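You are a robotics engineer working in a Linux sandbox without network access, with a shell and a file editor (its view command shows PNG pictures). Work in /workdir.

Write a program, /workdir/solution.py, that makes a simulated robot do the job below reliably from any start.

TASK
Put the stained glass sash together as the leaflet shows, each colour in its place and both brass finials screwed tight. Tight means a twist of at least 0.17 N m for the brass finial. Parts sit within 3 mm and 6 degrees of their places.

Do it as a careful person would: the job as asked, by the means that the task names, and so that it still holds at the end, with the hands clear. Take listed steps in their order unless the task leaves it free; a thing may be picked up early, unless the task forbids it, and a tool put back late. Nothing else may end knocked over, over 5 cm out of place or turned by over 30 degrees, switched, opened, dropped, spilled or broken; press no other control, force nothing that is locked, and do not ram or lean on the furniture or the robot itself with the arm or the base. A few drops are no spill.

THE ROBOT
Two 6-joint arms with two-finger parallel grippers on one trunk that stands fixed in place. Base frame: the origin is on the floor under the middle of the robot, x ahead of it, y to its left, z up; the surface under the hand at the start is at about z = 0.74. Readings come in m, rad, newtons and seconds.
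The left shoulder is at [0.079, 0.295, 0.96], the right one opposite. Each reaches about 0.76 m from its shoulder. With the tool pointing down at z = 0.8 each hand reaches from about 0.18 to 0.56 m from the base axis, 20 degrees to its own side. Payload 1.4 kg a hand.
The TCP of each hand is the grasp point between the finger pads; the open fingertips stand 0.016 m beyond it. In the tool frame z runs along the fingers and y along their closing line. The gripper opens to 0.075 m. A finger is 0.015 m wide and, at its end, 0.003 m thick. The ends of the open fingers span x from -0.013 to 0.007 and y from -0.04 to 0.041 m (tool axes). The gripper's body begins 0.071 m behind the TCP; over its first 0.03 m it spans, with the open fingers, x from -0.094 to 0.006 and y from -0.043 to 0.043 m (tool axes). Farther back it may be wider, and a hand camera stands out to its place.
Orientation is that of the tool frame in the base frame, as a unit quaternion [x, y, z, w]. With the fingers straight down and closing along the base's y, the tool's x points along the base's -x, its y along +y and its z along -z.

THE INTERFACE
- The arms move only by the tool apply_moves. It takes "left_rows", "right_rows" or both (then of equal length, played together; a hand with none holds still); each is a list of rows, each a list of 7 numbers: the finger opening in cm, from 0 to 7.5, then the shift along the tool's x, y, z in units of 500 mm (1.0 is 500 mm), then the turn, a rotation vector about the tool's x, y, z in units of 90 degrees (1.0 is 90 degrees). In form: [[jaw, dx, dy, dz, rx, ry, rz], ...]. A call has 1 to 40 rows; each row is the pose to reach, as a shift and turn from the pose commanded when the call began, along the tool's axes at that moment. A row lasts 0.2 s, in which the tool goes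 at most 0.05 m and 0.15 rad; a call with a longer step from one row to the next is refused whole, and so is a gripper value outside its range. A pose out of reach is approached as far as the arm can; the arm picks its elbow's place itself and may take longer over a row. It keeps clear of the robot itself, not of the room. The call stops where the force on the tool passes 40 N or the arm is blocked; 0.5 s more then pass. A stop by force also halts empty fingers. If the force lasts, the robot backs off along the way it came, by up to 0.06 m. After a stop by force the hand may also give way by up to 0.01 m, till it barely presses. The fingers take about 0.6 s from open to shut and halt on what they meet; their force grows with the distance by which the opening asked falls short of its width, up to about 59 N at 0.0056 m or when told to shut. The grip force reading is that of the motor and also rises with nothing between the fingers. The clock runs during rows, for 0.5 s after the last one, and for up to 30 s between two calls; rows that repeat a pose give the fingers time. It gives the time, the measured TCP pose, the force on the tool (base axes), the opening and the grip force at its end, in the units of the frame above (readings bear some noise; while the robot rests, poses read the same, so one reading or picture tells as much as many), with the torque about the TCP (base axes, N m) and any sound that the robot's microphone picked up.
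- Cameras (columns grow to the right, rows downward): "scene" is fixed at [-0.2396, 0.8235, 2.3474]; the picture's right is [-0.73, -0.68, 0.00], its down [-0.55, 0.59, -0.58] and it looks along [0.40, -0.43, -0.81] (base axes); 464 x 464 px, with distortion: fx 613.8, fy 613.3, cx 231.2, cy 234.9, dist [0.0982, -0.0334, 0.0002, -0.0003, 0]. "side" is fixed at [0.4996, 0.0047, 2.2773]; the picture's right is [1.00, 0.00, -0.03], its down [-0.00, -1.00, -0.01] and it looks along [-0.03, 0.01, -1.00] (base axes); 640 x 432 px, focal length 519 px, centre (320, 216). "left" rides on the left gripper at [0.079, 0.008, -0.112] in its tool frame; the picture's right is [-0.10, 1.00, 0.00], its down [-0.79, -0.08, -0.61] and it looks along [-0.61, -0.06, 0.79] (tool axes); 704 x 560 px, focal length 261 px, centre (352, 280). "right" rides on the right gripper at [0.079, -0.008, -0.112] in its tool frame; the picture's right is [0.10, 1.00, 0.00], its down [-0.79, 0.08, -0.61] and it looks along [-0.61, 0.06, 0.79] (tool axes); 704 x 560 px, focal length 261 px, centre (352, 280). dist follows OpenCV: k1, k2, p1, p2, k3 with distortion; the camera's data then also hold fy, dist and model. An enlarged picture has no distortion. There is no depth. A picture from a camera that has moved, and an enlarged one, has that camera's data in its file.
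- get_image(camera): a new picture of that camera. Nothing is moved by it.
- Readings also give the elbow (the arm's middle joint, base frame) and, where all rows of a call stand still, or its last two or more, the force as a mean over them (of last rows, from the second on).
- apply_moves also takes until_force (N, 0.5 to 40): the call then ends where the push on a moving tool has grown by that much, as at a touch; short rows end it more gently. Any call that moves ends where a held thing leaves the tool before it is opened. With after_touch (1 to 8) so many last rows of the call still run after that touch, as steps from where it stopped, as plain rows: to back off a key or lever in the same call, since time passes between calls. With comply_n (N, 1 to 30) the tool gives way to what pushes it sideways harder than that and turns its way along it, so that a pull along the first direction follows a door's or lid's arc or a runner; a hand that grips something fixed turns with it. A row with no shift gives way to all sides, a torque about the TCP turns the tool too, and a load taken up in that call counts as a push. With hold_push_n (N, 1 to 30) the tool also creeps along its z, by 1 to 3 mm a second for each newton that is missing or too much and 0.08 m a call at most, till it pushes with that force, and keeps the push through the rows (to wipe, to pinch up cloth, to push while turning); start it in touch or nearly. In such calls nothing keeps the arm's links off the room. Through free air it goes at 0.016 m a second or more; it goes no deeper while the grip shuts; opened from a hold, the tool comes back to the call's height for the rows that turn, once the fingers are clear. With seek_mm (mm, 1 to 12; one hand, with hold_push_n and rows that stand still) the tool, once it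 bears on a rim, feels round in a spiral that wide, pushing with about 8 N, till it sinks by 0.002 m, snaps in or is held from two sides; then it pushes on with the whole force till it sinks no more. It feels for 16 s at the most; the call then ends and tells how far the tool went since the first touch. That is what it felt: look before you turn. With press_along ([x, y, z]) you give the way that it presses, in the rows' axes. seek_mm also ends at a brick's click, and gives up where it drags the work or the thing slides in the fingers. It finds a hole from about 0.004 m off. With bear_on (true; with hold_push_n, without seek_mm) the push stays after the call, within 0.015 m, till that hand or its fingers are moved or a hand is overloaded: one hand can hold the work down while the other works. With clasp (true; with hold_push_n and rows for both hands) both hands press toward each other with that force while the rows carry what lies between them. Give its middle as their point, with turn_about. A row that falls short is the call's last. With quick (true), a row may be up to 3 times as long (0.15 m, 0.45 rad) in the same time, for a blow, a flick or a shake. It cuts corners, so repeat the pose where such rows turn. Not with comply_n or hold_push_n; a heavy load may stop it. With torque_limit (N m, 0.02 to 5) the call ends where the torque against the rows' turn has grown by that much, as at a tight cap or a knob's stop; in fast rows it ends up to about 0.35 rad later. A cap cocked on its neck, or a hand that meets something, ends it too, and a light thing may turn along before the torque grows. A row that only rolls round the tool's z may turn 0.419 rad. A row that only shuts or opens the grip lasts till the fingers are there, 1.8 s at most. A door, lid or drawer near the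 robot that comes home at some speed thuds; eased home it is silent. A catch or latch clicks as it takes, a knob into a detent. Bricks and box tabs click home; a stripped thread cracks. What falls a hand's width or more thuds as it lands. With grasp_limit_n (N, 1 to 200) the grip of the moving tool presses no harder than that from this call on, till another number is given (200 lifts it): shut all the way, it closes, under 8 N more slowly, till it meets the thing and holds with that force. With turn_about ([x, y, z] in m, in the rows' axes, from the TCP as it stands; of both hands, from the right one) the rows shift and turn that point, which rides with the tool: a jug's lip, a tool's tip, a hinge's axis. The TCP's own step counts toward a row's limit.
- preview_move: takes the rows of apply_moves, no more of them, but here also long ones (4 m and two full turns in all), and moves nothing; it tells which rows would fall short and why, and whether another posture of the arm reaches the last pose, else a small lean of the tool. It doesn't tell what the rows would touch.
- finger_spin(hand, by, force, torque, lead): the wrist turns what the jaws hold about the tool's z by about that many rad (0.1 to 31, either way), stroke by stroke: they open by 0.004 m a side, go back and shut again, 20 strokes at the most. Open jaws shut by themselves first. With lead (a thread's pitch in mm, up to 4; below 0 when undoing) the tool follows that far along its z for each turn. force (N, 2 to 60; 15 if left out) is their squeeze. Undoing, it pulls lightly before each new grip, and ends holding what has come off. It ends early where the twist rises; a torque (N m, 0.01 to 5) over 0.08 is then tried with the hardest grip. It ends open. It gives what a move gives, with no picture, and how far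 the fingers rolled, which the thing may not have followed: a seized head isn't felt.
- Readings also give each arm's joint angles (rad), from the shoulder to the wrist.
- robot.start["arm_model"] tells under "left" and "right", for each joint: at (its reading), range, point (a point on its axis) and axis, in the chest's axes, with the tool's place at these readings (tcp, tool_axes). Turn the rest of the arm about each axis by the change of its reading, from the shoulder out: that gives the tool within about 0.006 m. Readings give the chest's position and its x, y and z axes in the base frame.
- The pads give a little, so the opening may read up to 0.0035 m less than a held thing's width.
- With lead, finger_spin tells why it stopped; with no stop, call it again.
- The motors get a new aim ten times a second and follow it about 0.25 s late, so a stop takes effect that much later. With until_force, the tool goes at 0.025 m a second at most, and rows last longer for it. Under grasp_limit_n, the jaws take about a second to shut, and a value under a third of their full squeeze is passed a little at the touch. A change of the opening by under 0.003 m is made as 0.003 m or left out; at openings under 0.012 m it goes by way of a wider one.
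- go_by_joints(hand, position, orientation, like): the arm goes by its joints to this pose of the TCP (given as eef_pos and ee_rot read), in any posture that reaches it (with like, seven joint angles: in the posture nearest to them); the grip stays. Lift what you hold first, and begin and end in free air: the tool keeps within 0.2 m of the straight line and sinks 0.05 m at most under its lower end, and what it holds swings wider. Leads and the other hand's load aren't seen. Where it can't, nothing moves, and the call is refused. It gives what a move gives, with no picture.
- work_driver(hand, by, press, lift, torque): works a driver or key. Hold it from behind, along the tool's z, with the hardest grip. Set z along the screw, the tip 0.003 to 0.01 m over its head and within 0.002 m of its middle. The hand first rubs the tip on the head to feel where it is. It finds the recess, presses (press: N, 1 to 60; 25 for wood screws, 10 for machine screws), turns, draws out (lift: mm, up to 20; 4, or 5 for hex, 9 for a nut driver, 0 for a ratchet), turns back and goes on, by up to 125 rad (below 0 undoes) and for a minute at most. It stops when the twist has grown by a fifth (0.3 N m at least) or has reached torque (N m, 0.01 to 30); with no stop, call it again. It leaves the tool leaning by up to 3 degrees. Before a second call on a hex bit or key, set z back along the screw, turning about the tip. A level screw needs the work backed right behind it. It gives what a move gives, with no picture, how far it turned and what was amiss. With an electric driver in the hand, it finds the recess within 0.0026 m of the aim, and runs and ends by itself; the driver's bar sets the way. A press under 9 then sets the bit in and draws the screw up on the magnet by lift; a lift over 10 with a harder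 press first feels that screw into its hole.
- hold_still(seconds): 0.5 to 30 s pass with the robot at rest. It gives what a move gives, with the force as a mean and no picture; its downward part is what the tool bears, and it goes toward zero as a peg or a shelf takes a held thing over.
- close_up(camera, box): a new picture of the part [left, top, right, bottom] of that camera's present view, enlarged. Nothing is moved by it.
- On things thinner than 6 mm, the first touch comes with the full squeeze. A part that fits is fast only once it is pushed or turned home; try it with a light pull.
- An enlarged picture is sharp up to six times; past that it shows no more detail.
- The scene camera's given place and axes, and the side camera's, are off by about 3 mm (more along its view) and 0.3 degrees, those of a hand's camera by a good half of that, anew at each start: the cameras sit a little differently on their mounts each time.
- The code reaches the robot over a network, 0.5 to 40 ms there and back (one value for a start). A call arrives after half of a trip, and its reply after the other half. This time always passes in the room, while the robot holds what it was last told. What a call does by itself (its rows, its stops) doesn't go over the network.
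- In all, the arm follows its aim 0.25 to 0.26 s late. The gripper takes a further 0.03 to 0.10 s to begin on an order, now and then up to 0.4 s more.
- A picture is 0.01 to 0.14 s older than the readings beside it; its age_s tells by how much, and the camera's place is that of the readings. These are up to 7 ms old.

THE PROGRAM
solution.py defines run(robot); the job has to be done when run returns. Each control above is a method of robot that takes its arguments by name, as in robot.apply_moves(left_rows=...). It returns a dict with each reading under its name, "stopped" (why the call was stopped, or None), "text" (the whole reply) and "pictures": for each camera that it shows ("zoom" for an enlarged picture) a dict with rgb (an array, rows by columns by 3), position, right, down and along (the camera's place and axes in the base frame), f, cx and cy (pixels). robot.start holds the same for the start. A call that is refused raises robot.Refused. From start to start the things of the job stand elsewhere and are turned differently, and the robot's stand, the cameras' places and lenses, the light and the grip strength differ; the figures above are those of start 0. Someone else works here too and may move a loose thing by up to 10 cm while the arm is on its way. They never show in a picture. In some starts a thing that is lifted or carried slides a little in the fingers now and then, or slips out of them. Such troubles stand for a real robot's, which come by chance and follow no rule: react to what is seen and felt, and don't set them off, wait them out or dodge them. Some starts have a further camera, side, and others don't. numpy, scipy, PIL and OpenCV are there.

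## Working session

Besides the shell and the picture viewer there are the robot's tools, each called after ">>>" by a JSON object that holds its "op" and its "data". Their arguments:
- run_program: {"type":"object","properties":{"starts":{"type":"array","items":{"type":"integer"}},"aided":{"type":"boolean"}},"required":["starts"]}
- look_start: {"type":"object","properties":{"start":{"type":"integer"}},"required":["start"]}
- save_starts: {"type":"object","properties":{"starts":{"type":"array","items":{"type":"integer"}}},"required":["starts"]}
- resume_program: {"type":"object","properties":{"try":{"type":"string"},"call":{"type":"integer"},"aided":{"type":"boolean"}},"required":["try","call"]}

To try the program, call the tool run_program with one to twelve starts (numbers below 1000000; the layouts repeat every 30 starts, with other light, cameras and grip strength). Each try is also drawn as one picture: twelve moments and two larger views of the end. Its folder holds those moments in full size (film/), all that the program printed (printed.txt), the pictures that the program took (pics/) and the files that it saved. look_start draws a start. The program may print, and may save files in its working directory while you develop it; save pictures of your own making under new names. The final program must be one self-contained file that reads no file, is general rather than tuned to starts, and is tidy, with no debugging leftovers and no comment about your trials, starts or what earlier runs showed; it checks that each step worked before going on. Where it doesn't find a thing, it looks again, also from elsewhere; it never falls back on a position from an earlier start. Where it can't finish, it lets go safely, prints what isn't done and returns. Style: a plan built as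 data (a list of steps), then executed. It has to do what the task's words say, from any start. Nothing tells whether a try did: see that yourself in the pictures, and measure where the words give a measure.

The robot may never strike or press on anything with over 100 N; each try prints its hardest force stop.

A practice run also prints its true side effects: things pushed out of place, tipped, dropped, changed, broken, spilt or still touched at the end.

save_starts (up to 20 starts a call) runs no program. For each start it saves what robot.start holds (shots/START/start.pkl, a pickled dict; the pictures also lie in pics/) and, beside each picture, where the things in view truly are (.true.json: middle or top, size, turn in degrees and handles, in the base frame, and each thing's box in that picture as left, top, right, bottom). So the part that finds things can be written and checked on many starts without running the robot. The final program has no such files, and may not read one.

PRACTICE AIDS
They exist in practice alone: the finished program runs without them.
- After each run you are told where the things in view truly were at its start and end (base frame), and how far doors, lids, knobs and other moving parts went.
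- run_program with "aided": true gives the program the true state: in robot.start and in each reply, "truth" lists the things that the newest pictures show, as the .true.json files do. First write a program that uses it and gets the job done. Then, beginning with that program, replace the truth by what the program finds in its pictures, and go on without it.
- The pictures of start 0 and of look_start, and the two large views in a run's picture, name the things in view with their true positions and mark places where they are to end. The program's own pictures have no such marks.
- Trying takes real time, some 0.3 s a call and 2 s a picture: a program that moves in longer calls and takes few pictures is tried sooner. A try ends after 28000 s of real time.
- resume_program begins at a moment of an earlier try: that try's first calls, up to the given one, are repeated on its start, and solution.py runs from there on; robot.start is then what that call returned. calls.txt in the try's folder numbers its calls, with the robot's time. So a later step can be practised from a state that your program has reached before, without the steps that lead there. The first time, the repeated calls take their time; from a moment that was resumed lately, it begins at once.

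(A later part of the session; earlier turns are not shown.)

```bash
cd /workdir; cat src/k_work.py
```

```text
# ---------------------------------------------------------------------------------------------------------------------
# Handling: taking a part, setting it down, setting it into a seat, and screwing a finial down.

PECKS = np.array([[0, 0], [0, 0], [0.7, 0], [-0.7, 0], [0, 0.6], [0, -0.6], [1.4, 0], [-1.4, 0]]) * MM
EMPTY, STROKE_OPENING, DRAG_PRESS = 1.2 * MM, 36 * MM, 5
Stroke = namedtuple("Stroke", "grip pace torque")
RUNNING_STROKE, FIRM_STROKE, PITCH = Stroke(25, 0.04, 0.22), Stroke(45, 0.008, 0.24), 1 * MM


def is_tight(strokes):
    """Judges by the firm strokes, newest first, each as the height before it and whether it reached the torque. A tight finial
    lies on the head rail and has stopped the hand twice, or has sunk no more in five strokes."""
    heights, stops = zip(*strokes) if strokes else ((), ())
    return sum(stops[:2]) == 2 and heights[0] < 0.25 * MM or len(heights) > 4 and heights[0] < 2.5 * MM and heights[4] - heights[0] < 0.2 * MM


def squared(body, local, grasp):
    """The pose that a body takes in the hand when the fingers press it square and into their middle."""
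    across = local[1, :3]
    if body.kind == "finial" and abs(across[2]) < 0.8:
        across = unit(across * [1, 1, 0])
    else:
        across = np.sign(across) * (np.abs(across) == np.abs(across).max())
    point, axis = apply(local, [grasp.points])[0], np.cross(local[:3, :3] @ across, Y)
    return shift(point * [1, 0, 1]) @ turn(unit(axis), np.arcsin(np.linalg.norm(axis))) @ shift(-point) @ local


def backed_off(tool, length):
    return shift(length * way_out(tool)) @ tool


class Fitting:
    """A part on its way to a goal in a holder. Its seat is the middle of its underside there, in the holder's axes."""

    def __init__(self, step, arm, part, holder, goal):
        box = apply(goal, part.shape.box)
        self.step, self.arm, self.part, self.holder, self.goal = step, arm, part, holder, goal
        self.socket, self.length = shift([*box[:, :2].mean(axis=0), box[:, 2].min()]), np.ptp(box[:, 0]) / 2
        self.twist, self.lever = inverse(self.socket) @ goal, max(0.03, self.length)
        self.entry, self.inside = step.entry * MM, step.inside * MM

    def seat(self, height=0.0):
        return self.holder.pose() @ self.socket @ shift(height * Z)

    def tool(self, height, aside=(0, 0)):
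        return self.seat(height) @ shift([*aside, 0]) @ self.twist @ inverse(self.part.relative())

    def foot(self):
        return (self.part.relative() @ inverse(self.twist))[:3, 3]

    def height(self):
        return (inverse(self.seat()) @ self.part.pose() @ inverse(self.twist))[2, 3]

    def slant(self):
        return np.arccos(min(1, (inverse(self.seat()) @ self.part.pose() @ inverse(self.twist))[2, 2]))

    def release(self):
        """The height down to which the hand can follow the part."""
        grasp, fall = self.twist @ inverse(self.part.relative()), self.step.fall * MM
        return fall and min(lowest_heights(self.step, grasp[None], self.arm.width + 3 * MM)[0], fall)

    def spots(self):
        """The places to look at closely, each as the corners of a box."""
        boxes = [span(0.02, x * MM) for x in (-STUD_X, STUD_X)] if self.step.kind == "head rail" else [span(2 * self.length)]
        return [apply(self.seat(self.entry), grid(xs, span(0.02), (-0.005, 0.02))) for xs in boxes]


class Worker(Surveyor):
    def __init__(self, robot):
        super().__init__(robot)
        self.frame = self.groups[0][0]
        self.planner, self.origins, self.whereabouts = Planner(self.scene, self.frame), {}, {}

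    def settle(self, arm, target, point=FINGERTIP, within=0.7 * MM, yaw_weight=0.04):
        """Steers till a point of the tool is over its place."""
        for _ in range(4):
            miss, twist = arm.miss(target, point), as_twist(target @ inverse(arm.pose()))[3:]
            if np.linalg.norm(miss * [1, 1, 0.25]) < within and np.linalg.norm(twist * [0.04, 0.04, yaw_weight]) < within:
                break
            arm.steer(target, point, yaw_weight)

    def take(self, way):
        """Closes a hand on a body, looking at it on the way."""
        arm, body, grasp = way.arm, way.body, way.grasp
        if min(hand_gaps(arm, arm.q[None], opening, self.scene.poses())[0] for opening in (0, grasp.openings)) < 8 * MM:
            self.travel(arm, REST)
        arm.jaw = arm.width = grasp.openings
        self.travel(arm, arm.solve(backed_off(body.pose() @ grasp.poses, 0.045), margin=0.7))
        for length in (0.016, 0):
            expected = inverse(arm.pose()) @ body.pose() @ grasp.poses
            spot = apply(body.pose(), grasp.points + grid(*[span(min(0.12, 2 * body.shape.radius))] * 3))
            self.locate([body], [arm], [spot], hidden=not length)
            surprise = as_twist(inverse(arm.pose() @ expected) @ body.pose() @ grasp.poses)
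            if np.linalg.norm(surprise * np.repeat([1, 0.05], 3)) > 8 * MM + length / 2:
                raise Trouble(f"the {body} stands a little elsewhere")
            arm.glide(backed_off(body.pose() @ grasp.poses, length))
        self.settle(arm, body.pose() @ grasp.poses, within=1.2 * MM)
        self.origins.setdefault(body, (body.carrier, body.relative()))
        if body.kind == "rack":
            arm.grip(grasp.widths - 2.5 * MM * (not grasp.rough), 12)
        else:
            arm.grip(0)
        if not -3 * MM < arm.width - grasp.widths < 3 * MM + 8 * MM * grasp.rough or arm.width < EMPTY < grasp.widths:
            arm.grip(grasp.openings)
            raise Lost(body)
        self.whereabouts[body] = [(body.carrier, body.relative())]
        local = inverse(arm.pose()) @ body.pose()
        body.put(arm, local if slides(body, grasp) else squared(body, local, grasp), doubt(0.3, 0.3))
        unsettle(body, 4 if grasp.rough else 1.5)
        if not grasp.widths:
            arm.burden = [(5, LINKS[5] + FINGERTIP, -DRAG_PRESS / 9.81)]
        elif not slides(body, grasp):
            arm.burden = [(5, LINKS[5] + apply(body.relative(), [body.shape.centre])[0], MASSES[body.kind.split()[-1]])]

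    def extract(self, arm, body):
        """Lifts a held part straight up till it is free, or as far as the arm can."""
        lifts = shift(np.arange(0.01, 0.17, 0.005)[:, None] * Z)
        lifts = lifts[:1 + np.sum(~np.isnan(arm.solve(lifts[1:] @ arm.pose(), margin=0.3)).any(axis=1))]
        free = gaps(apply(lifts @ body.pose(), body.shape.skin), 0, self.scene.poses([body])) > 8 * MM
        arm.trace((lifts @ arm.pose())[:np.r_[free, True].argmax() + 1], 0.008, learn=False)

    def let_go(self, arm, opening):
        arm.burden = []
        arm.follow([arm.q], 0.01, learn=False)
        arm.grip(opening)

    def set_down(self, arm, tool, opening):
        """Lowers what a hand holds onto the table, lets go, and looks where it has come to rest."""
        body, tool = self.scene.held(arm), shift(-1.5 * MM * Z) @ tool
        arm.glide(tool, 0.006, learn=False)
        arm.steer(tool, FINGERTIP, learn=False)
        T = at_rest(body.kind, body.pose())
        self.let_go(arm, opening)
        body.put(None, T)
        body.jog(2, 2)
        self.whereabouts.pop(body)
        self.withdraw(arm, way_out(arm.pose()))
        self.locate([body], [arm], leeway=1)

    def carry(self, way):
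        """Takes a body and sets it down on the table."""
        arm, body, grasp, level = way.arm, way.body, way.grasp, stays_level(way.body, way.grasp)
        path = self.planner.level_path(arm, body, grasp, self.scene.poses(), way.goal) if level else way.goal[None]
        if path is None:
            raise Trouble(f"there is no free way for the {body}")
        load = apply(inverse(grasp.poses), load_points(self.scene, body))
        if arm_gaps(arm, arm.solve(path @ grasp.poses, margin=0), arm.other.balls(), load).min() < ARMS_APART + 0.08:
            self.travel(arm.other, REST)
        self.take(way)
        tool = way.goal @ (grasp.poses if level or grasp.rough else inverse(body.relative()))
        if level:
            arm.glide(path[0] @ grasp.poses, 0.006, learn=False)
            arm.trace(path @ grasp.poses, 0.008, learn=False)
        else:
            self.extract(arm, body)
            self.travel(arm, arm.solve(shift(0.02 * Z) @ tool, margin=0.5))
            if not grasp.rough:
                self.locate([body], [arm])
                tool = way.goal @ inverse(body.relative())
        self.set_down(arm, tool, grasp.openings)

    def align(self, fitting, eyes, height):
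        """Brings the part over its entry, by eye."""
        arm = fitting.arm
        for _ in range(3):
            self.settle(arm, fitting.tool(height), fitting.foot(), 0.6 * MM, fitting.lever)
            foreseen = fitting.tool(height)
            self.locate([fitting.part, fitting.holder], eyes, fitting.spots(), leeway=0.5)
            if np.linalg.norm(apply(inverse(foreseen) @ fitting.tool(height), [fitting.foot()]) - fitting.foot()) < 1.2 * MM:
                break

    def is_square(self, fitting, eyes):
        """Looks whether the part has stayed upright; one that rests on a rim with one end turns in the fingers instead."""
        with contextlib.suppress(Lost):
            self.locate([fitting.part, fitting.holder], eyes, fitting.spots(), leeway=1)
        return fitting.slant() < 4 * DEG

    def enter(self, fitting, eyes, start, aside, pushes):
        """Lowers the part in short steps till it is inside; where it sticks, pushes and wiggles it. Tells whether it got in."""
        arm, foot, stalls = fitting.arm, fitting.foot(), 0
        self.settle(arm, fitting.tool(start, aside), foot, 0.4 * MM, fitting.lever)
        while fitting.height() > fitting.inside:
            before = fitting.height()
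            caught = before < fitting.entry - 2 * MM
            if stalls < 2:
                arm.steer(fitting.tool(before - (3.5 + 2 * stalls) * MM, aside), foot, fitting.lever, learn=False)
            elif (stalls < 4 and pushes or stalls < 6 and caught) and (stalls > 2 or self.is_square(fitting, eyes)):
                arm.press(-min(3 * stalls - 2, 7) * Z + caught * (-1) ** stalls * min(stalls, 4) * fitting.seat()[:3, 0], foot)
            else:
                return False
            stalls = 0 if before - fitting.height() > (1 if stalls < 2 else 2.5) * MM else stalls + 1
        return self.is_square(fitting, eyes)

    def lower(self, fitting):
        """Lowers the part as far as the hand can follow it. Tells whether it got deep enough to be let go."""
        arm, end = fitting.arm, fitting.release()
        for _ in range(6):
            before = fitting.height()
            if before < end + 1.5 * MM:
                break
            arm.glide(fitting.tool(max(end, before - 0.04)), 0.007, learn=False)
            if before - fitting.height() < 1 * MM:
                arm.press(-6 * Z, fitting.foot())
                if before - fitting.height() < 2 * MM:
                    break
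        return fitting.height() < max(end + 4 * MM, 0.7 * fitting.entry)

    def insert(self, fitting):
        """Brings a held part to its seat, watched by the other hand's camera, and lets it go in there."""
        arm, part, holder = fitting.arm, fitting.part, fitting.holder
        self.travel(arm, arm.solve(fitting.tool(fitting.entry + 0.022), margin=0.5))
        busy = arm.solve(np.array([fitting.tool(fitting.entry), fitting.tool(fitting.release())]), margin=0)
        eyes = [arm] + self.watch(arm.other, np.vstack(fitting.spots()), busy, arm.pose()[:3, 1])
        self.locate([part, holder], eyes, [corners(part, holder)])
        self.align(fitting, eyes, fitting.entry + (15 if fitting.step.fall or fitting.entry > 0.06 else 7) * MM)
        self.whereabouts[part].insert(0, (holder, fitting.goal))
        start = fitting.entry + 3 * MM
        for attempt, aside in enumerate(PECKS):
            if self.enter(fitting, eyes, start, aside, attempt > 1) and self.lower(fitting):
                break
            start = min(fitting.entry, fitting.height() + fitting.length * fitting.slant() + 2 * MM) + 3 * MM
            arm.glide(fitting.tool(start + 2 * MM), 0.005, learn=False)
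            self.locate([part, holder], eyes, fitting.spots(), leeway=1)
        else:
            raise Trouble(f"the {part} doesn't go in")
        self.let_go(arm, arm.width + 13 * MM)
        part.put(*self.whereabouts.pop(part)[0], doubt([0.5, 0.5, 3], 0.7))
        self.withdraw(arm, Z)
        self.locate([part], [arm] + self.watch(arm.other, corners(part), along=arm.pose()[:3, 1]), leeway=1.5)

    def transfer(self, way, step):
        """Takes a part and sets it into a holder."""
        self.take(way)
        self.extract(way.arm, way.body)
        self.insert(Fitting(step, way.arm, way.body, way.holder, way.goal))

    def twist(self, arm, tools, grip, pace, torque):
        """Grips a finial, turns it through these poses and lets go. Tells whether the torque was reached on the way."""
        self.settle(arm, tools[0], within=1 * MM)
        arm.grip(0, grip)
        if abs(arm.width - 24 * MM) > 3 * MM:
            raise Trouble("the fingers didn't close on the finial")
        try:
            arm.trace(shift(-1 * MM * Z) @ tools[1:], pace, learn=False, torque_limit=torque)
        except Stopped:
            pass
        reason = arm.reply["stopped"] or ""
        arm.grip(STROKE_OPENING)
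        return "torque grew" in reason

    def screw(self, step, finial):
        """Runs a finial down its stud in strokes; just over the head rail, goes on with slow, firm ones till it is tight."""
        arm, turns = stroke_for(self.frame.pose() @ seat_of(step), self.arms)
        if len(turns) < 10:
            raise Trouble("no hand reaches the finial")
        fitting = Fitting(step, arm, finial, self.frame, seat_of(step, -THREAD * MM))
        arm.jaw = arm.width = STROKE_OPENING
        self.travel(arm, arm.solve(fitting.seat(0.035) @ turns[0], margin=0.5))
        eyes = [arm] + self.watch(arm.other, fitting.spots()[0], arm.solve(fitting.seat() @ turns[::6], margin=0), arm.pose()[:3, 0])
        self.locate([finial, self.frame], eyes, fitting.spots(), leeway=1.5)
        arm.glide(fitting.seat(fitting.height()) @ turns[0])
        stopped, firm_strokes = False, []
        for _ in range(1200 // len(turns)):
            height = fitting.height()
            free_run = np.sum(STROKE_STEP * np.arange(len(turns)) < 2 * np.pi * (height - 0.5 * MM) / PITCH)
            firm = stopped or free_run < 10
            tools = fitting.seat(height) @ turns[:12 if firm else free_run]
            stopped = self.twist(arm, tools, *(FIRM_STROKE if firm else RUNNING_STROKE))
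            firm_strokes = [(height, stopped), *firm_strokes] if firm else []
            if is_tight(firm_strokes):
                return self.withdraw(arm, Z)
            reached = np.argmax(np.trace(inverse(arm.pose()) @ tools, axis1=1, axis2=2))
            arm.trace(tools[reached::-1], 0.09, quick=True)
            finial.loosen(doubt([0, 0, 1], 0))
            self.locate([finial, self.frame], eyes, fitting.spots(), leeway=1)
        raise Trouble("the finial doesn't get tight")
```

```bash
cd /workdir; cat src/g_grasps.py src/h_hands.py
```

```text
# ---------------------------------------------------------------------------------------------------------------------
# Grasps: poses of the tool in a part's axes. A rough grasp isn't square to the part; it serves only to fetch it nearer.

Grasps = namedtuple("Grasps", "poses points widths openings costs rough")
FINGERTIP, PADS = np.array([1.5, 0, 16]) * MM, np.zeros(3)
MASSES = {"frame": 0.38, "rail": 0.11, "upright": 0.04, "finial": 0.07, "bar": 0.01, "pane": 0.05, "block": 0.11}


def grasp_family(width, points, tilts, yaws=(0, 180), leans=(0,), best_tilt=0, by=FINGERTIP, cost=0.0, rough_opening=None,
                 axes=np.eye(4)):
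    """Grasps that bring the tool's point 'by' to one of the points (mm); a tilt turns the fingers away from the camera."""
    angles = grid(yaws, tilts, leans)
    point, (yaw, tilt, lean) = np.repeat(points, len(angles), axis=0), np.tile(angles.T, len(points))
    poses = shift(point * MM) @ turn(Z, yaw * DEG) @ turn(X, lean * DEG) @ turn(Y, np.pi - tilt * DEG) @ shift(-by)
    each = np.ones(len(poses))
    return Grasps(inverse(axes) @ poses, apply(inverse(axes), point * MM), width * MM * each, min((rough_opening or width + 16) * MM, OPEN) * each,
                  cost + ((tilt - best_tilt) / 45) ** 2 + (lean / 12) ** 2, each * bool(rough_opening) > 0)


def joined(*families):
    return Grasps(*map(np.concatenate, zip(*families)))


def chosen(grasps, which):
    return Grasps(*(field[which] for field in grasps))


def askew(angle):
    return angle, -angle, 180 + angle, 180 - angle


def presses(kind, rest):
    """Ways to bear on a lying part with shut fingers, in order to drag it. Slanted fingers reach past its middle, lest it roll."""
    box, yaws = apply(rest, SHAPES[kind].box), range(0, 360, 15)
    ways = joined(grasp_family(0, [0 * Z], (0, 15, 30, 45), yaws),
                  grasp_family(0, [0 * Z], [0], yaws, (-60, -52, -40, 40, 52, 60), by=FINGERTIP - 0.013 * Z))
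    lowest = (apply(ways.poses, SHUT_HAND[:, :3])[..., 2] - SHUT_HAND[:, 3]).min(axis=1)
    points = box.mean(axis=0) + np.outer(np.ptp(box[:, 2]) / 2 + 3.5 * MM - lowest, Z)
    return Grasps(inverse(rest) @ shift(points) @ ways.poses, apply(inverse(rest), points), ways.widths, ways.widths, ways.costs, ~ways.rough)


def make_grasps():
    stiles, shaft, tilts = grid((-134.5, 134.5), [0], (70, 105, 140)), grid([0], [0], (75, 95, 115, 135)), np.arange(-30, 51, 5)
    slots, lying = (-RACK_PITCH, 0, RACK_PITCH), dict(by=FINGERTIP / 2, axes=FINIAL_LYING)
    upright, *lying_upright = (joined(grasp_family(24, shaft, angles, best_tilt=best, by=by),
                                      grasp_family(20, shaft, angles, (90, 270), best_tilt=best, by=by, cost=0.1))
                               for angles, best, by in ((np.arange(-55, 56, 10), 25, PADS), (np.arange(60, 131, 10), 80, 0.75 * FINGERTIP),
                                                        (np.arange(-130, -59, 10), -50, 0.75 * FINGERTIP)))
    by_the_ends = [grasp_family(65.7, points, (-50, -36, 36, 44, 50, 52, 54, 55, 68), (90, 270), cost=5, rough_opening=75, axes=turn(Z, yaw) @ rest)
                   for points, rest in zip(([[0, -8, 7], [0, -8.5, 10]], [[0, -5, 16]]), RESTS["cross bar"]) for yaw in (0, np.pi)]
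    pane = grasp_family(4, grid(np.arange(-24, 25, 3), [0], [54]), np.arange(-15, 41, 5), best_tilt=10)
    by_the_edges = [grasp_family(64, grid((-28, 0, 28), [0], [0.8 + 6.5 * abs(np.sin(tilt * DEG))]), [tilt], axes=RESTS["red pane"][0])
                    for tilt in tilts]
    rail = joined(grasp_family(30, grid(np.arange(-90, 91, 15), [0], [6]), np.arange(-20, 41, 10)),
                  grasp_family(30, grid((-60, 0, 60), [0], [10.5]), (-10, 10, 30), leans=(-20, -10, 10, 20), cost=1, rough_opening=46),
                  grasp_family(30, grid((-60, 0, 60), [0], [10]), (20, 35, 45), askew(20), (-14, 0, 14), cost=2, rough_opening=58),
                  grasp_family(30, grid((-60, 0, 60), [0], [11]), (35, 45), askew(35), (-8, 0, 8), cost=4, rough_opening=72),
                  grasp_family(20, grid(np.arange(-90, 91, 30), [0], [20]), np.arange(-20, 41, 10), rough_opening=35, axes=RESTS["head rail"][1]))
    return {
        "upright": upright, "lying upright": joined(*lying_upright),
        "cross bar": joined(grasp_family(20, grid(np.arange(-18, 19, 6), [0], [7.5]), tilts, best_tilt=10),
                            grasp_family(20, [[0, 0, 7.5]], tilts[2::2], leans=(-17, -9, 9, 17), cost=1, rough_opening=33),
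                            grasp_family(20, [[0, 0, 7.5]], tilts[6::2], askew(20), (-9, 0, 9), cost=2, rough_opening=46),
                            grasp_family(20, [[0, 0, 7]], tilts[6::2], askew(40), cost=4, rough_opening=66),
                            grasp_family(20, grid((-26, 26), [0], [9]), (-35, -25, 35, 45, 50, 53), cost=2, rough_opening=36),
                            grasp_family(14, [[0, 0, 8]], tilts, rough_opening=30, axes=RESTS["cross bar"][1]), *by_the_ends),
        "block": grasp_family(60, grid([0], (-30, 0, 30), [10]), np.arange(-20, 41, 10), (90, 270)),
        "head rail": rail._replace(costs=rail.costs + 15 * np.abs(rail.points[:, 0])),
        "finial": joined(grasp_family(24, [[0, 0, 5.5]], [0], np.arange(0, 360, 30)),
                         grasp_family(24, [[0, 0, 9]], (-20, 20, 30, 40), np.arange(0, 360, 30), by=FINGERTIP / 2),
                         grasp_family(24, [[0, 0, 15]], tilts, **lying),
                         grasp_family(24, [[0, 0, 17]], tilts[::2], leans=(-22, -11, 11, 22), rough_opening=36, **lying),
                         grasp_family(24, [[0, 0, 15]], tilts, askew(15), cost=1, rough_opening=44, **lying),
                         grasp_family(24, [[0, 0, 16]], tilts[6::2], askew(20), (-12, 12), cost=1, rough_opening=44, **lying),
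                         grasp_family(24, [[0, 0, 15]], tilts, askew(30), cost=2, rough_opening=46, **lying),
                         grasp_family(32, [[8.5, 0, 15]], tilts, (90, 270), cost=3, rough_opening=52, **lying)),
        "frame": joined(grasp_family(40, grid(np.arange(-30, 31, 15), [0], [13]), np.arange(-10, 31, 10)),
                        grasp_family(27, stiles, np.arange(-10, 71, 10), (90, 270), best_tilt=30, by=PADS, cost=0.5),
                        grasp_family(24, stiles, np.arange(0, 71, 10), best_tilt=30, by=PADS, cost=3)),
        "rack": grasp_family(19.8, grid((-20, 0, 20), slots, [11]), np.arange(-20, 31, 10), leans=(-8, -4, 0, 4, 8)),
        "hooked pane": grasp_family(16, grid([0], slots, [56]), (0, 10), leans=(-30, -22, -14, 14, 22, 30), rough_opening=34),
        "standing pane": joined(pane, grasp_family(4, grid((-22, 22), [0], [48]), (-60, -52, -45, -38, -30, 30, 38, 45, 52, 60))),
        "lying pane": joined(*by_the_edges), **{name + " pane": pane for name in GLASS}}


GRASPS = make_grasps()
SCREWING_GRASPS = grasp_family(24, [[0, 0, 5.5]], (0, 8, 16), [0]).poses


def posture_costs(q):
    """Grows near the ends of the joints; infinite for postures out of reach."""
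    tight = np.maximum(0, [0.75 - q[..., 2], 4 * (q[..., 3] - 1.42), np.abs(q[..., 5]) - 1.75])
    return np.nan_to_num(2 * tight.sum(axis=0), nan=np.inf, posinf=np.inf)


# ---------------------------------------------------------------------------------------------------------------------
# Looking and moving about.

REST = np.array([-0.6, -0.1, 1.3, 1.45, np.pi / 2, 0])
TRAVEL_PACE = 0.042


class Lost(Trouble):
    def __init__(self, body):
        super().__init__(f"the {body} isn't where it was")
        self.body = body


def corners(*bodies):
    return np.vstack([apply(body.pose(), body.shape.box) for body in bodies])


def in_sight(scene, view, points):
    """Whether most of these points lie in a view, with nothing known before them."""
    rays = points - view.camera.pose()[:3, 3]
    return np.mean(view.shows(*view.project(points)) & (scene.cast(view.camera, rays)[0] > 0.9)) > 0.75


def share_in_sight(eye, points, balls, standing):
    """The share of the points that neither the balls nor, from some way off, the standing bodies hide from the eye."""
    rays = points - eye - 0.05 * unit(points - eye)
    hits = [body.shape.rough.hits(apply(inverse(T), [eye])[0], rays @ T[:3, :3]) for body, T in standing.items()]
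    return np.mean(np.min([ball_hits(eye, points - eye, balls), *hits], axis=0) > 1)


def unsettle(body, mm):
    """Allows that a body has shifted by about so many mm: between the fingers, with its holder, or on the table."""
    if isinstance(body.carrier, Arm):
        body.loosen(doubt([mm, 0.1 * mm, mm], [0.2 * mm, 1.2 * mm, 0.2 * mm]), inverse(body.relative()))
    elif body.carrier:
        body.loosen(doubt([0.3, 0.2, 0.1], 0.2) * max(1, mm))
        unsettle(body.carrier, mm)
    else:
        body.jog(mm, min(mm * 0.05 / body.shape.radius, 30))


def other_poses(body):
    """How else a body may be where it was, each way with its doubt: slid down in the fingers, stuck higher up in its holder,
    leaning on something that lies under it (the frame), or resting another way (a lying finial)."""
    local, radius, centre = body.relative(), body.shape.radius, shift(body.shape.centre)
    if isinstance(body.carrier, Arm):
        down = unit(body.carrier.pose()[2, :3] * [-1, 0, -1])
        return [(shift(slip * down) @ local, doubt(0.3, 0.3)) for slip in np.arange(6 * MM, min(0.045, 0.6 * radius), 6 * MM)]
    if body.carrier:
        slants = centre @ turn(Y, np.array([0, -20, 20][:3 if body.kind == "cross bar" else 1]) * DEG) @ inverse(centre)
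        return [(shift(rise * Z) @ local @ slant, doubt([0.7, 0.3, 4], [0.7, 0.3 / radius, 0.5]))
                for rise in np.arange(8, 41, 8) * MM for slant in slants]
    if body.kind == "frame":
        level, corner = at_rest("frame", local), body.shape.box.max(axis=0)
        return [(level @ shift(-side * corner * edge) @ turn(np.cross(edge, Z), side * angle * DEG) @ shift(side * corner * edge), doubt(2, [3, 1, 0]))
                for edge, angles in ((Y, (7, 15, 23)), (X, (3, 5))) for angle in angles for side in (-1, 1)]
    if body.kind == "finial" and local[2, 2] < 0.5:
        flat = local @ inverse(rest_of("finial", local))
        return [(T, doubt(0, 0)) for rest in RESTS["finial"][:2] for T in flat @ turn(Z, [0, np.pi]) @ rest if not np.allclose(T, local, atol=0.05)]
    return []


def bore_evidence(scene, view, finial):
    """End on, a finial's outline is the same either way round. Where its base should show: from -1 to 1, whether the bore does."""
    T, eye = finial.pose(), view.camera.pose()[:3, 3]
    rings = apply(T, lathe([(r, 0) for r in (2.5, 3.5, 5, 7)], sides=24) * MM)
    if unit(T[:3, 3] - eye) @ T[:3, 2] < 0.5 or not in_sight(scene, view, rings):
        return 0.0
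    bore, chamfer, base, beyond = np.log(at_points(view, view.rgb[..., 0], rings, 0) + 15.0).reshape(4, -1)
    step = np.median(np.maximum(np.abs(bore - base), np.abs(chamfer - base)))
    return np.clip(step / (np.median(np.abs(beyond - base)) + 0.03) / 2 - 2, -1, 1)


class Hands:
    def __init__(self, robot):
        self.robot, self.scene = robot, Scene(robot)
        self.arms = self.scene.arms

    def picture(self, camera, points=None, border=0.02):
        """A view from a camera, enlarged to the points and a border round them."""
        whole = camera.whole
        corner, size = np.zeros(2), whole.size
        if points is not None:
            pixels, depths = whole.project(points)
            reach = border * whole.f / max(depths.min(), 0.05)
            low, high = np.clip([pixels.min(axis=0) - reach, pixels.max(axis=0) + reach], 0, whole.size)
            size = whole.size * np.clip(np.max((high - low) / whole.size), 1 / 6, 1)
            corner = np.clip((low + high - size) / 2, 0, whole.size - size)
        if size[0] > 0.8 * whole.size[0]:
            reply, name = self.robot.get_image(camera=camera.kind), camera.kind
        else:
            reply, name = self.robot.close_up(camera=camera.kind, box=np.r_[corner, corner + size].astype(int).tolist()), "zoom"
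        return View(reply["pictures"][name], camera)

    def locate(self, bodies, arms, spots=None, leeway=0.7, needed=1.0, hidden=False):
        """Looks at bodies, or at spots of them, and corrects the model. They are expected to have shifted by a leeway (mm);
        failing that, farther, or the cameras aren't quite where they seem, or the first body has taken another pose.
        That one has to be seen, unless it may be hidden; the others may always lie out of sight."""
        scene, first = self.scene, bodies[0]
        views = [self.picture(arm.camera, spot) for arm in arms for spot in spots or [corners(*bodies)]]
        before, tried, ambiguous = scene.save(), [], first.kind == "finial" and not first.carrier
        for mm, astray, other in [(leeway, [], ()), (4, [], ()), (leeway, arms, ()), (11, [], ()), *[(4, [], way) for way in other_poses(first)]]:
            if other:
                first.put(first.carrier, *other)
            for body in bodies:
                unsettle(body, mm)
            for arm in astray:
                arm.mistrust()
            supports = fit(scene, views, scene.bodies)
            shares = [certainty(supports, body) if body in supports or body is first and (tried or not hidden) else 2.1 for body in bodies]
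            merit = np.mean(shares) + 2 * np.mean(list(supports.values()) or [0]) - 0.1 * min(len(tried), 3) - 0.2 * bool(astray)
            if ambiguous:
                evidence = sum(bore_evidence(scene, view, first) for view in views)
                merit, shares[0] = merit + 1.5 * evidence, shares[0] * (evidence > -0.7)
            tried.append((merit - 9 * (min(shares) < needed), shares, scene.save()))
            scene.restore(before)
            if min(shares) > 2 and np.median(list(supports.values()) or [1]) > SEEN_WELL and not ambiguous:
                break
        _, shares, after = max(tried, key=lambda result: result[0])
        if min(shares) < needed:
            raise Lost(bodies[np.argmin(shares)])
        scene.restore(after)

    def travel(self, arm, goal, alone=False):
        """Goes to a posture through free air; the other arm makes way if it has to."""
        other = arm.other
        if np.isnan(goal).any():
            raise Trouble(f"the {arm} can't reach that far")
        if np.abs(goal - arm.q).max() < 0.02:
            return
        if arm.astray or np.abs(arm.lags.mean(axis=0)).max() > 0.004 and not self.scene.held(arm):
            arm.resume()
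        way = np.linspace(arm.q, goal, 8)[1:]
        if not alone and arm_gaps(arm, way, other.balls()).min() < ARMS_APART + 0.045 and not self.scene.held(other):
            try:
                self.travel(other, REST, alone=True)
            except NoWay:
                self.travel(arm, REST, alone=True)
                self.travel(other, REST, alone=True)
        arm.follow(find_path(self.scene, arm, goal), TRAVEL_PACE)

    def withdraw(self, arm, way):
        """Backs an open hand off in a straight line till nothing is between its fingers."""
        tools = shift(np.arange(0.02, 0.15, 0.01)[:, None] * way) @ arm.pose()
        q = arm.solve(tools, margin=0.4)
        reached = ~np.isnan(q).any(axis=1)
        if reached.any():
            clear = hand_gaps(arm, q[reached], 0, self.scene.poses()) > 0.015
            arm.glide(tools[reached][clear.argmax() if clear.any() else -1])

    def watch(self, arm, points, busy=(), along=None, farthest=0.42):
        """Brings a hand's camera to where it sees the points, best along a line, clear of the other arm's busy postures."""
        scene, other, target = self.scene, arm.other, points.mean(axis=0)
        heading, dip, distance, roll, aside = grid(np.arange(0, 360, 15) * DEG, np.array([15, 30, 45, 60, 80]) * DEG,
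                                                   (0.25, 0.3, 0.35, farthest), (-0.9, -0.45, 0, 0.45, 0.9), (0, 15 * DEG)).T
        eyes = shift(target) @ turn(Z, heading) @ turn(Y, np.pi / 2 + dip) @ shift(-distance[:, None] * Z)
        q = arm.solve(eyes @ turn(Z, roll) @ turn(Y, aside) @ shift(-arm.camera.local[:3, 3]), margin=1.5)
        q = np.vstack([q[~np.isnan(q).any(axis=1)], arm.q])
        cameras = arm.links(q)[:, 6] @ arm.camera.local
        sights = apply(inverse(cameras), [target])[:, 0]
        costs = 3 * np.linalg.norm(sights, axis=1) + 0.15 * np.linalg.norm(q - arm.q, axis=1) + 0.2 * np.any(q != arm.q, axis=1)
        costs[(unit(sights) @ unit(np.array([0, -0.45, 1])) < 0.93) | (sights[:, 2] < 0.17)] = np.inf
        if along is not None:
            costs += 2 * (1 - (unit(target - cameras[:, :3, 3]) @ along) ** 2)
        hiding, standing, barred = other.balls(), scene.poses(), 0
        balls = np.vstack([hiding, *[other.balls(posture) for posture in busy if not np.isnan(posture).any()]])
        screens = {body: T for body, T in standing.items() if np.linalg.norm(body.centre() - target) > body.shape.radius}
        for k in np.argsort(costs)[:np.isfinite(costs).sum()]:
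            if (arm_gaps(arm, q[k][None], balls)[0] > ARMS_APART + 0.005 and share_in_sight(cameras[k, :3, 3], points, hiding, screens) > 0.7
                    and hand_gaps(arm, q[k][None], arm.width, standing)[0] > 0.02):
                with contextlib.suppress(NoWay):
                    self.travel(arm, q[k], alone=True)
                    return [arm]
                barred += 1
                if barred > 2:
                    break
        return []

    def watch_any(self, body):
        """Brings the cameras of the free hands to where they see a body."""
        return [eye for arm in self.arms if not self.scene.held(arm) for eye in self.watch(arm, corners(body), farthest=0.5)]
```

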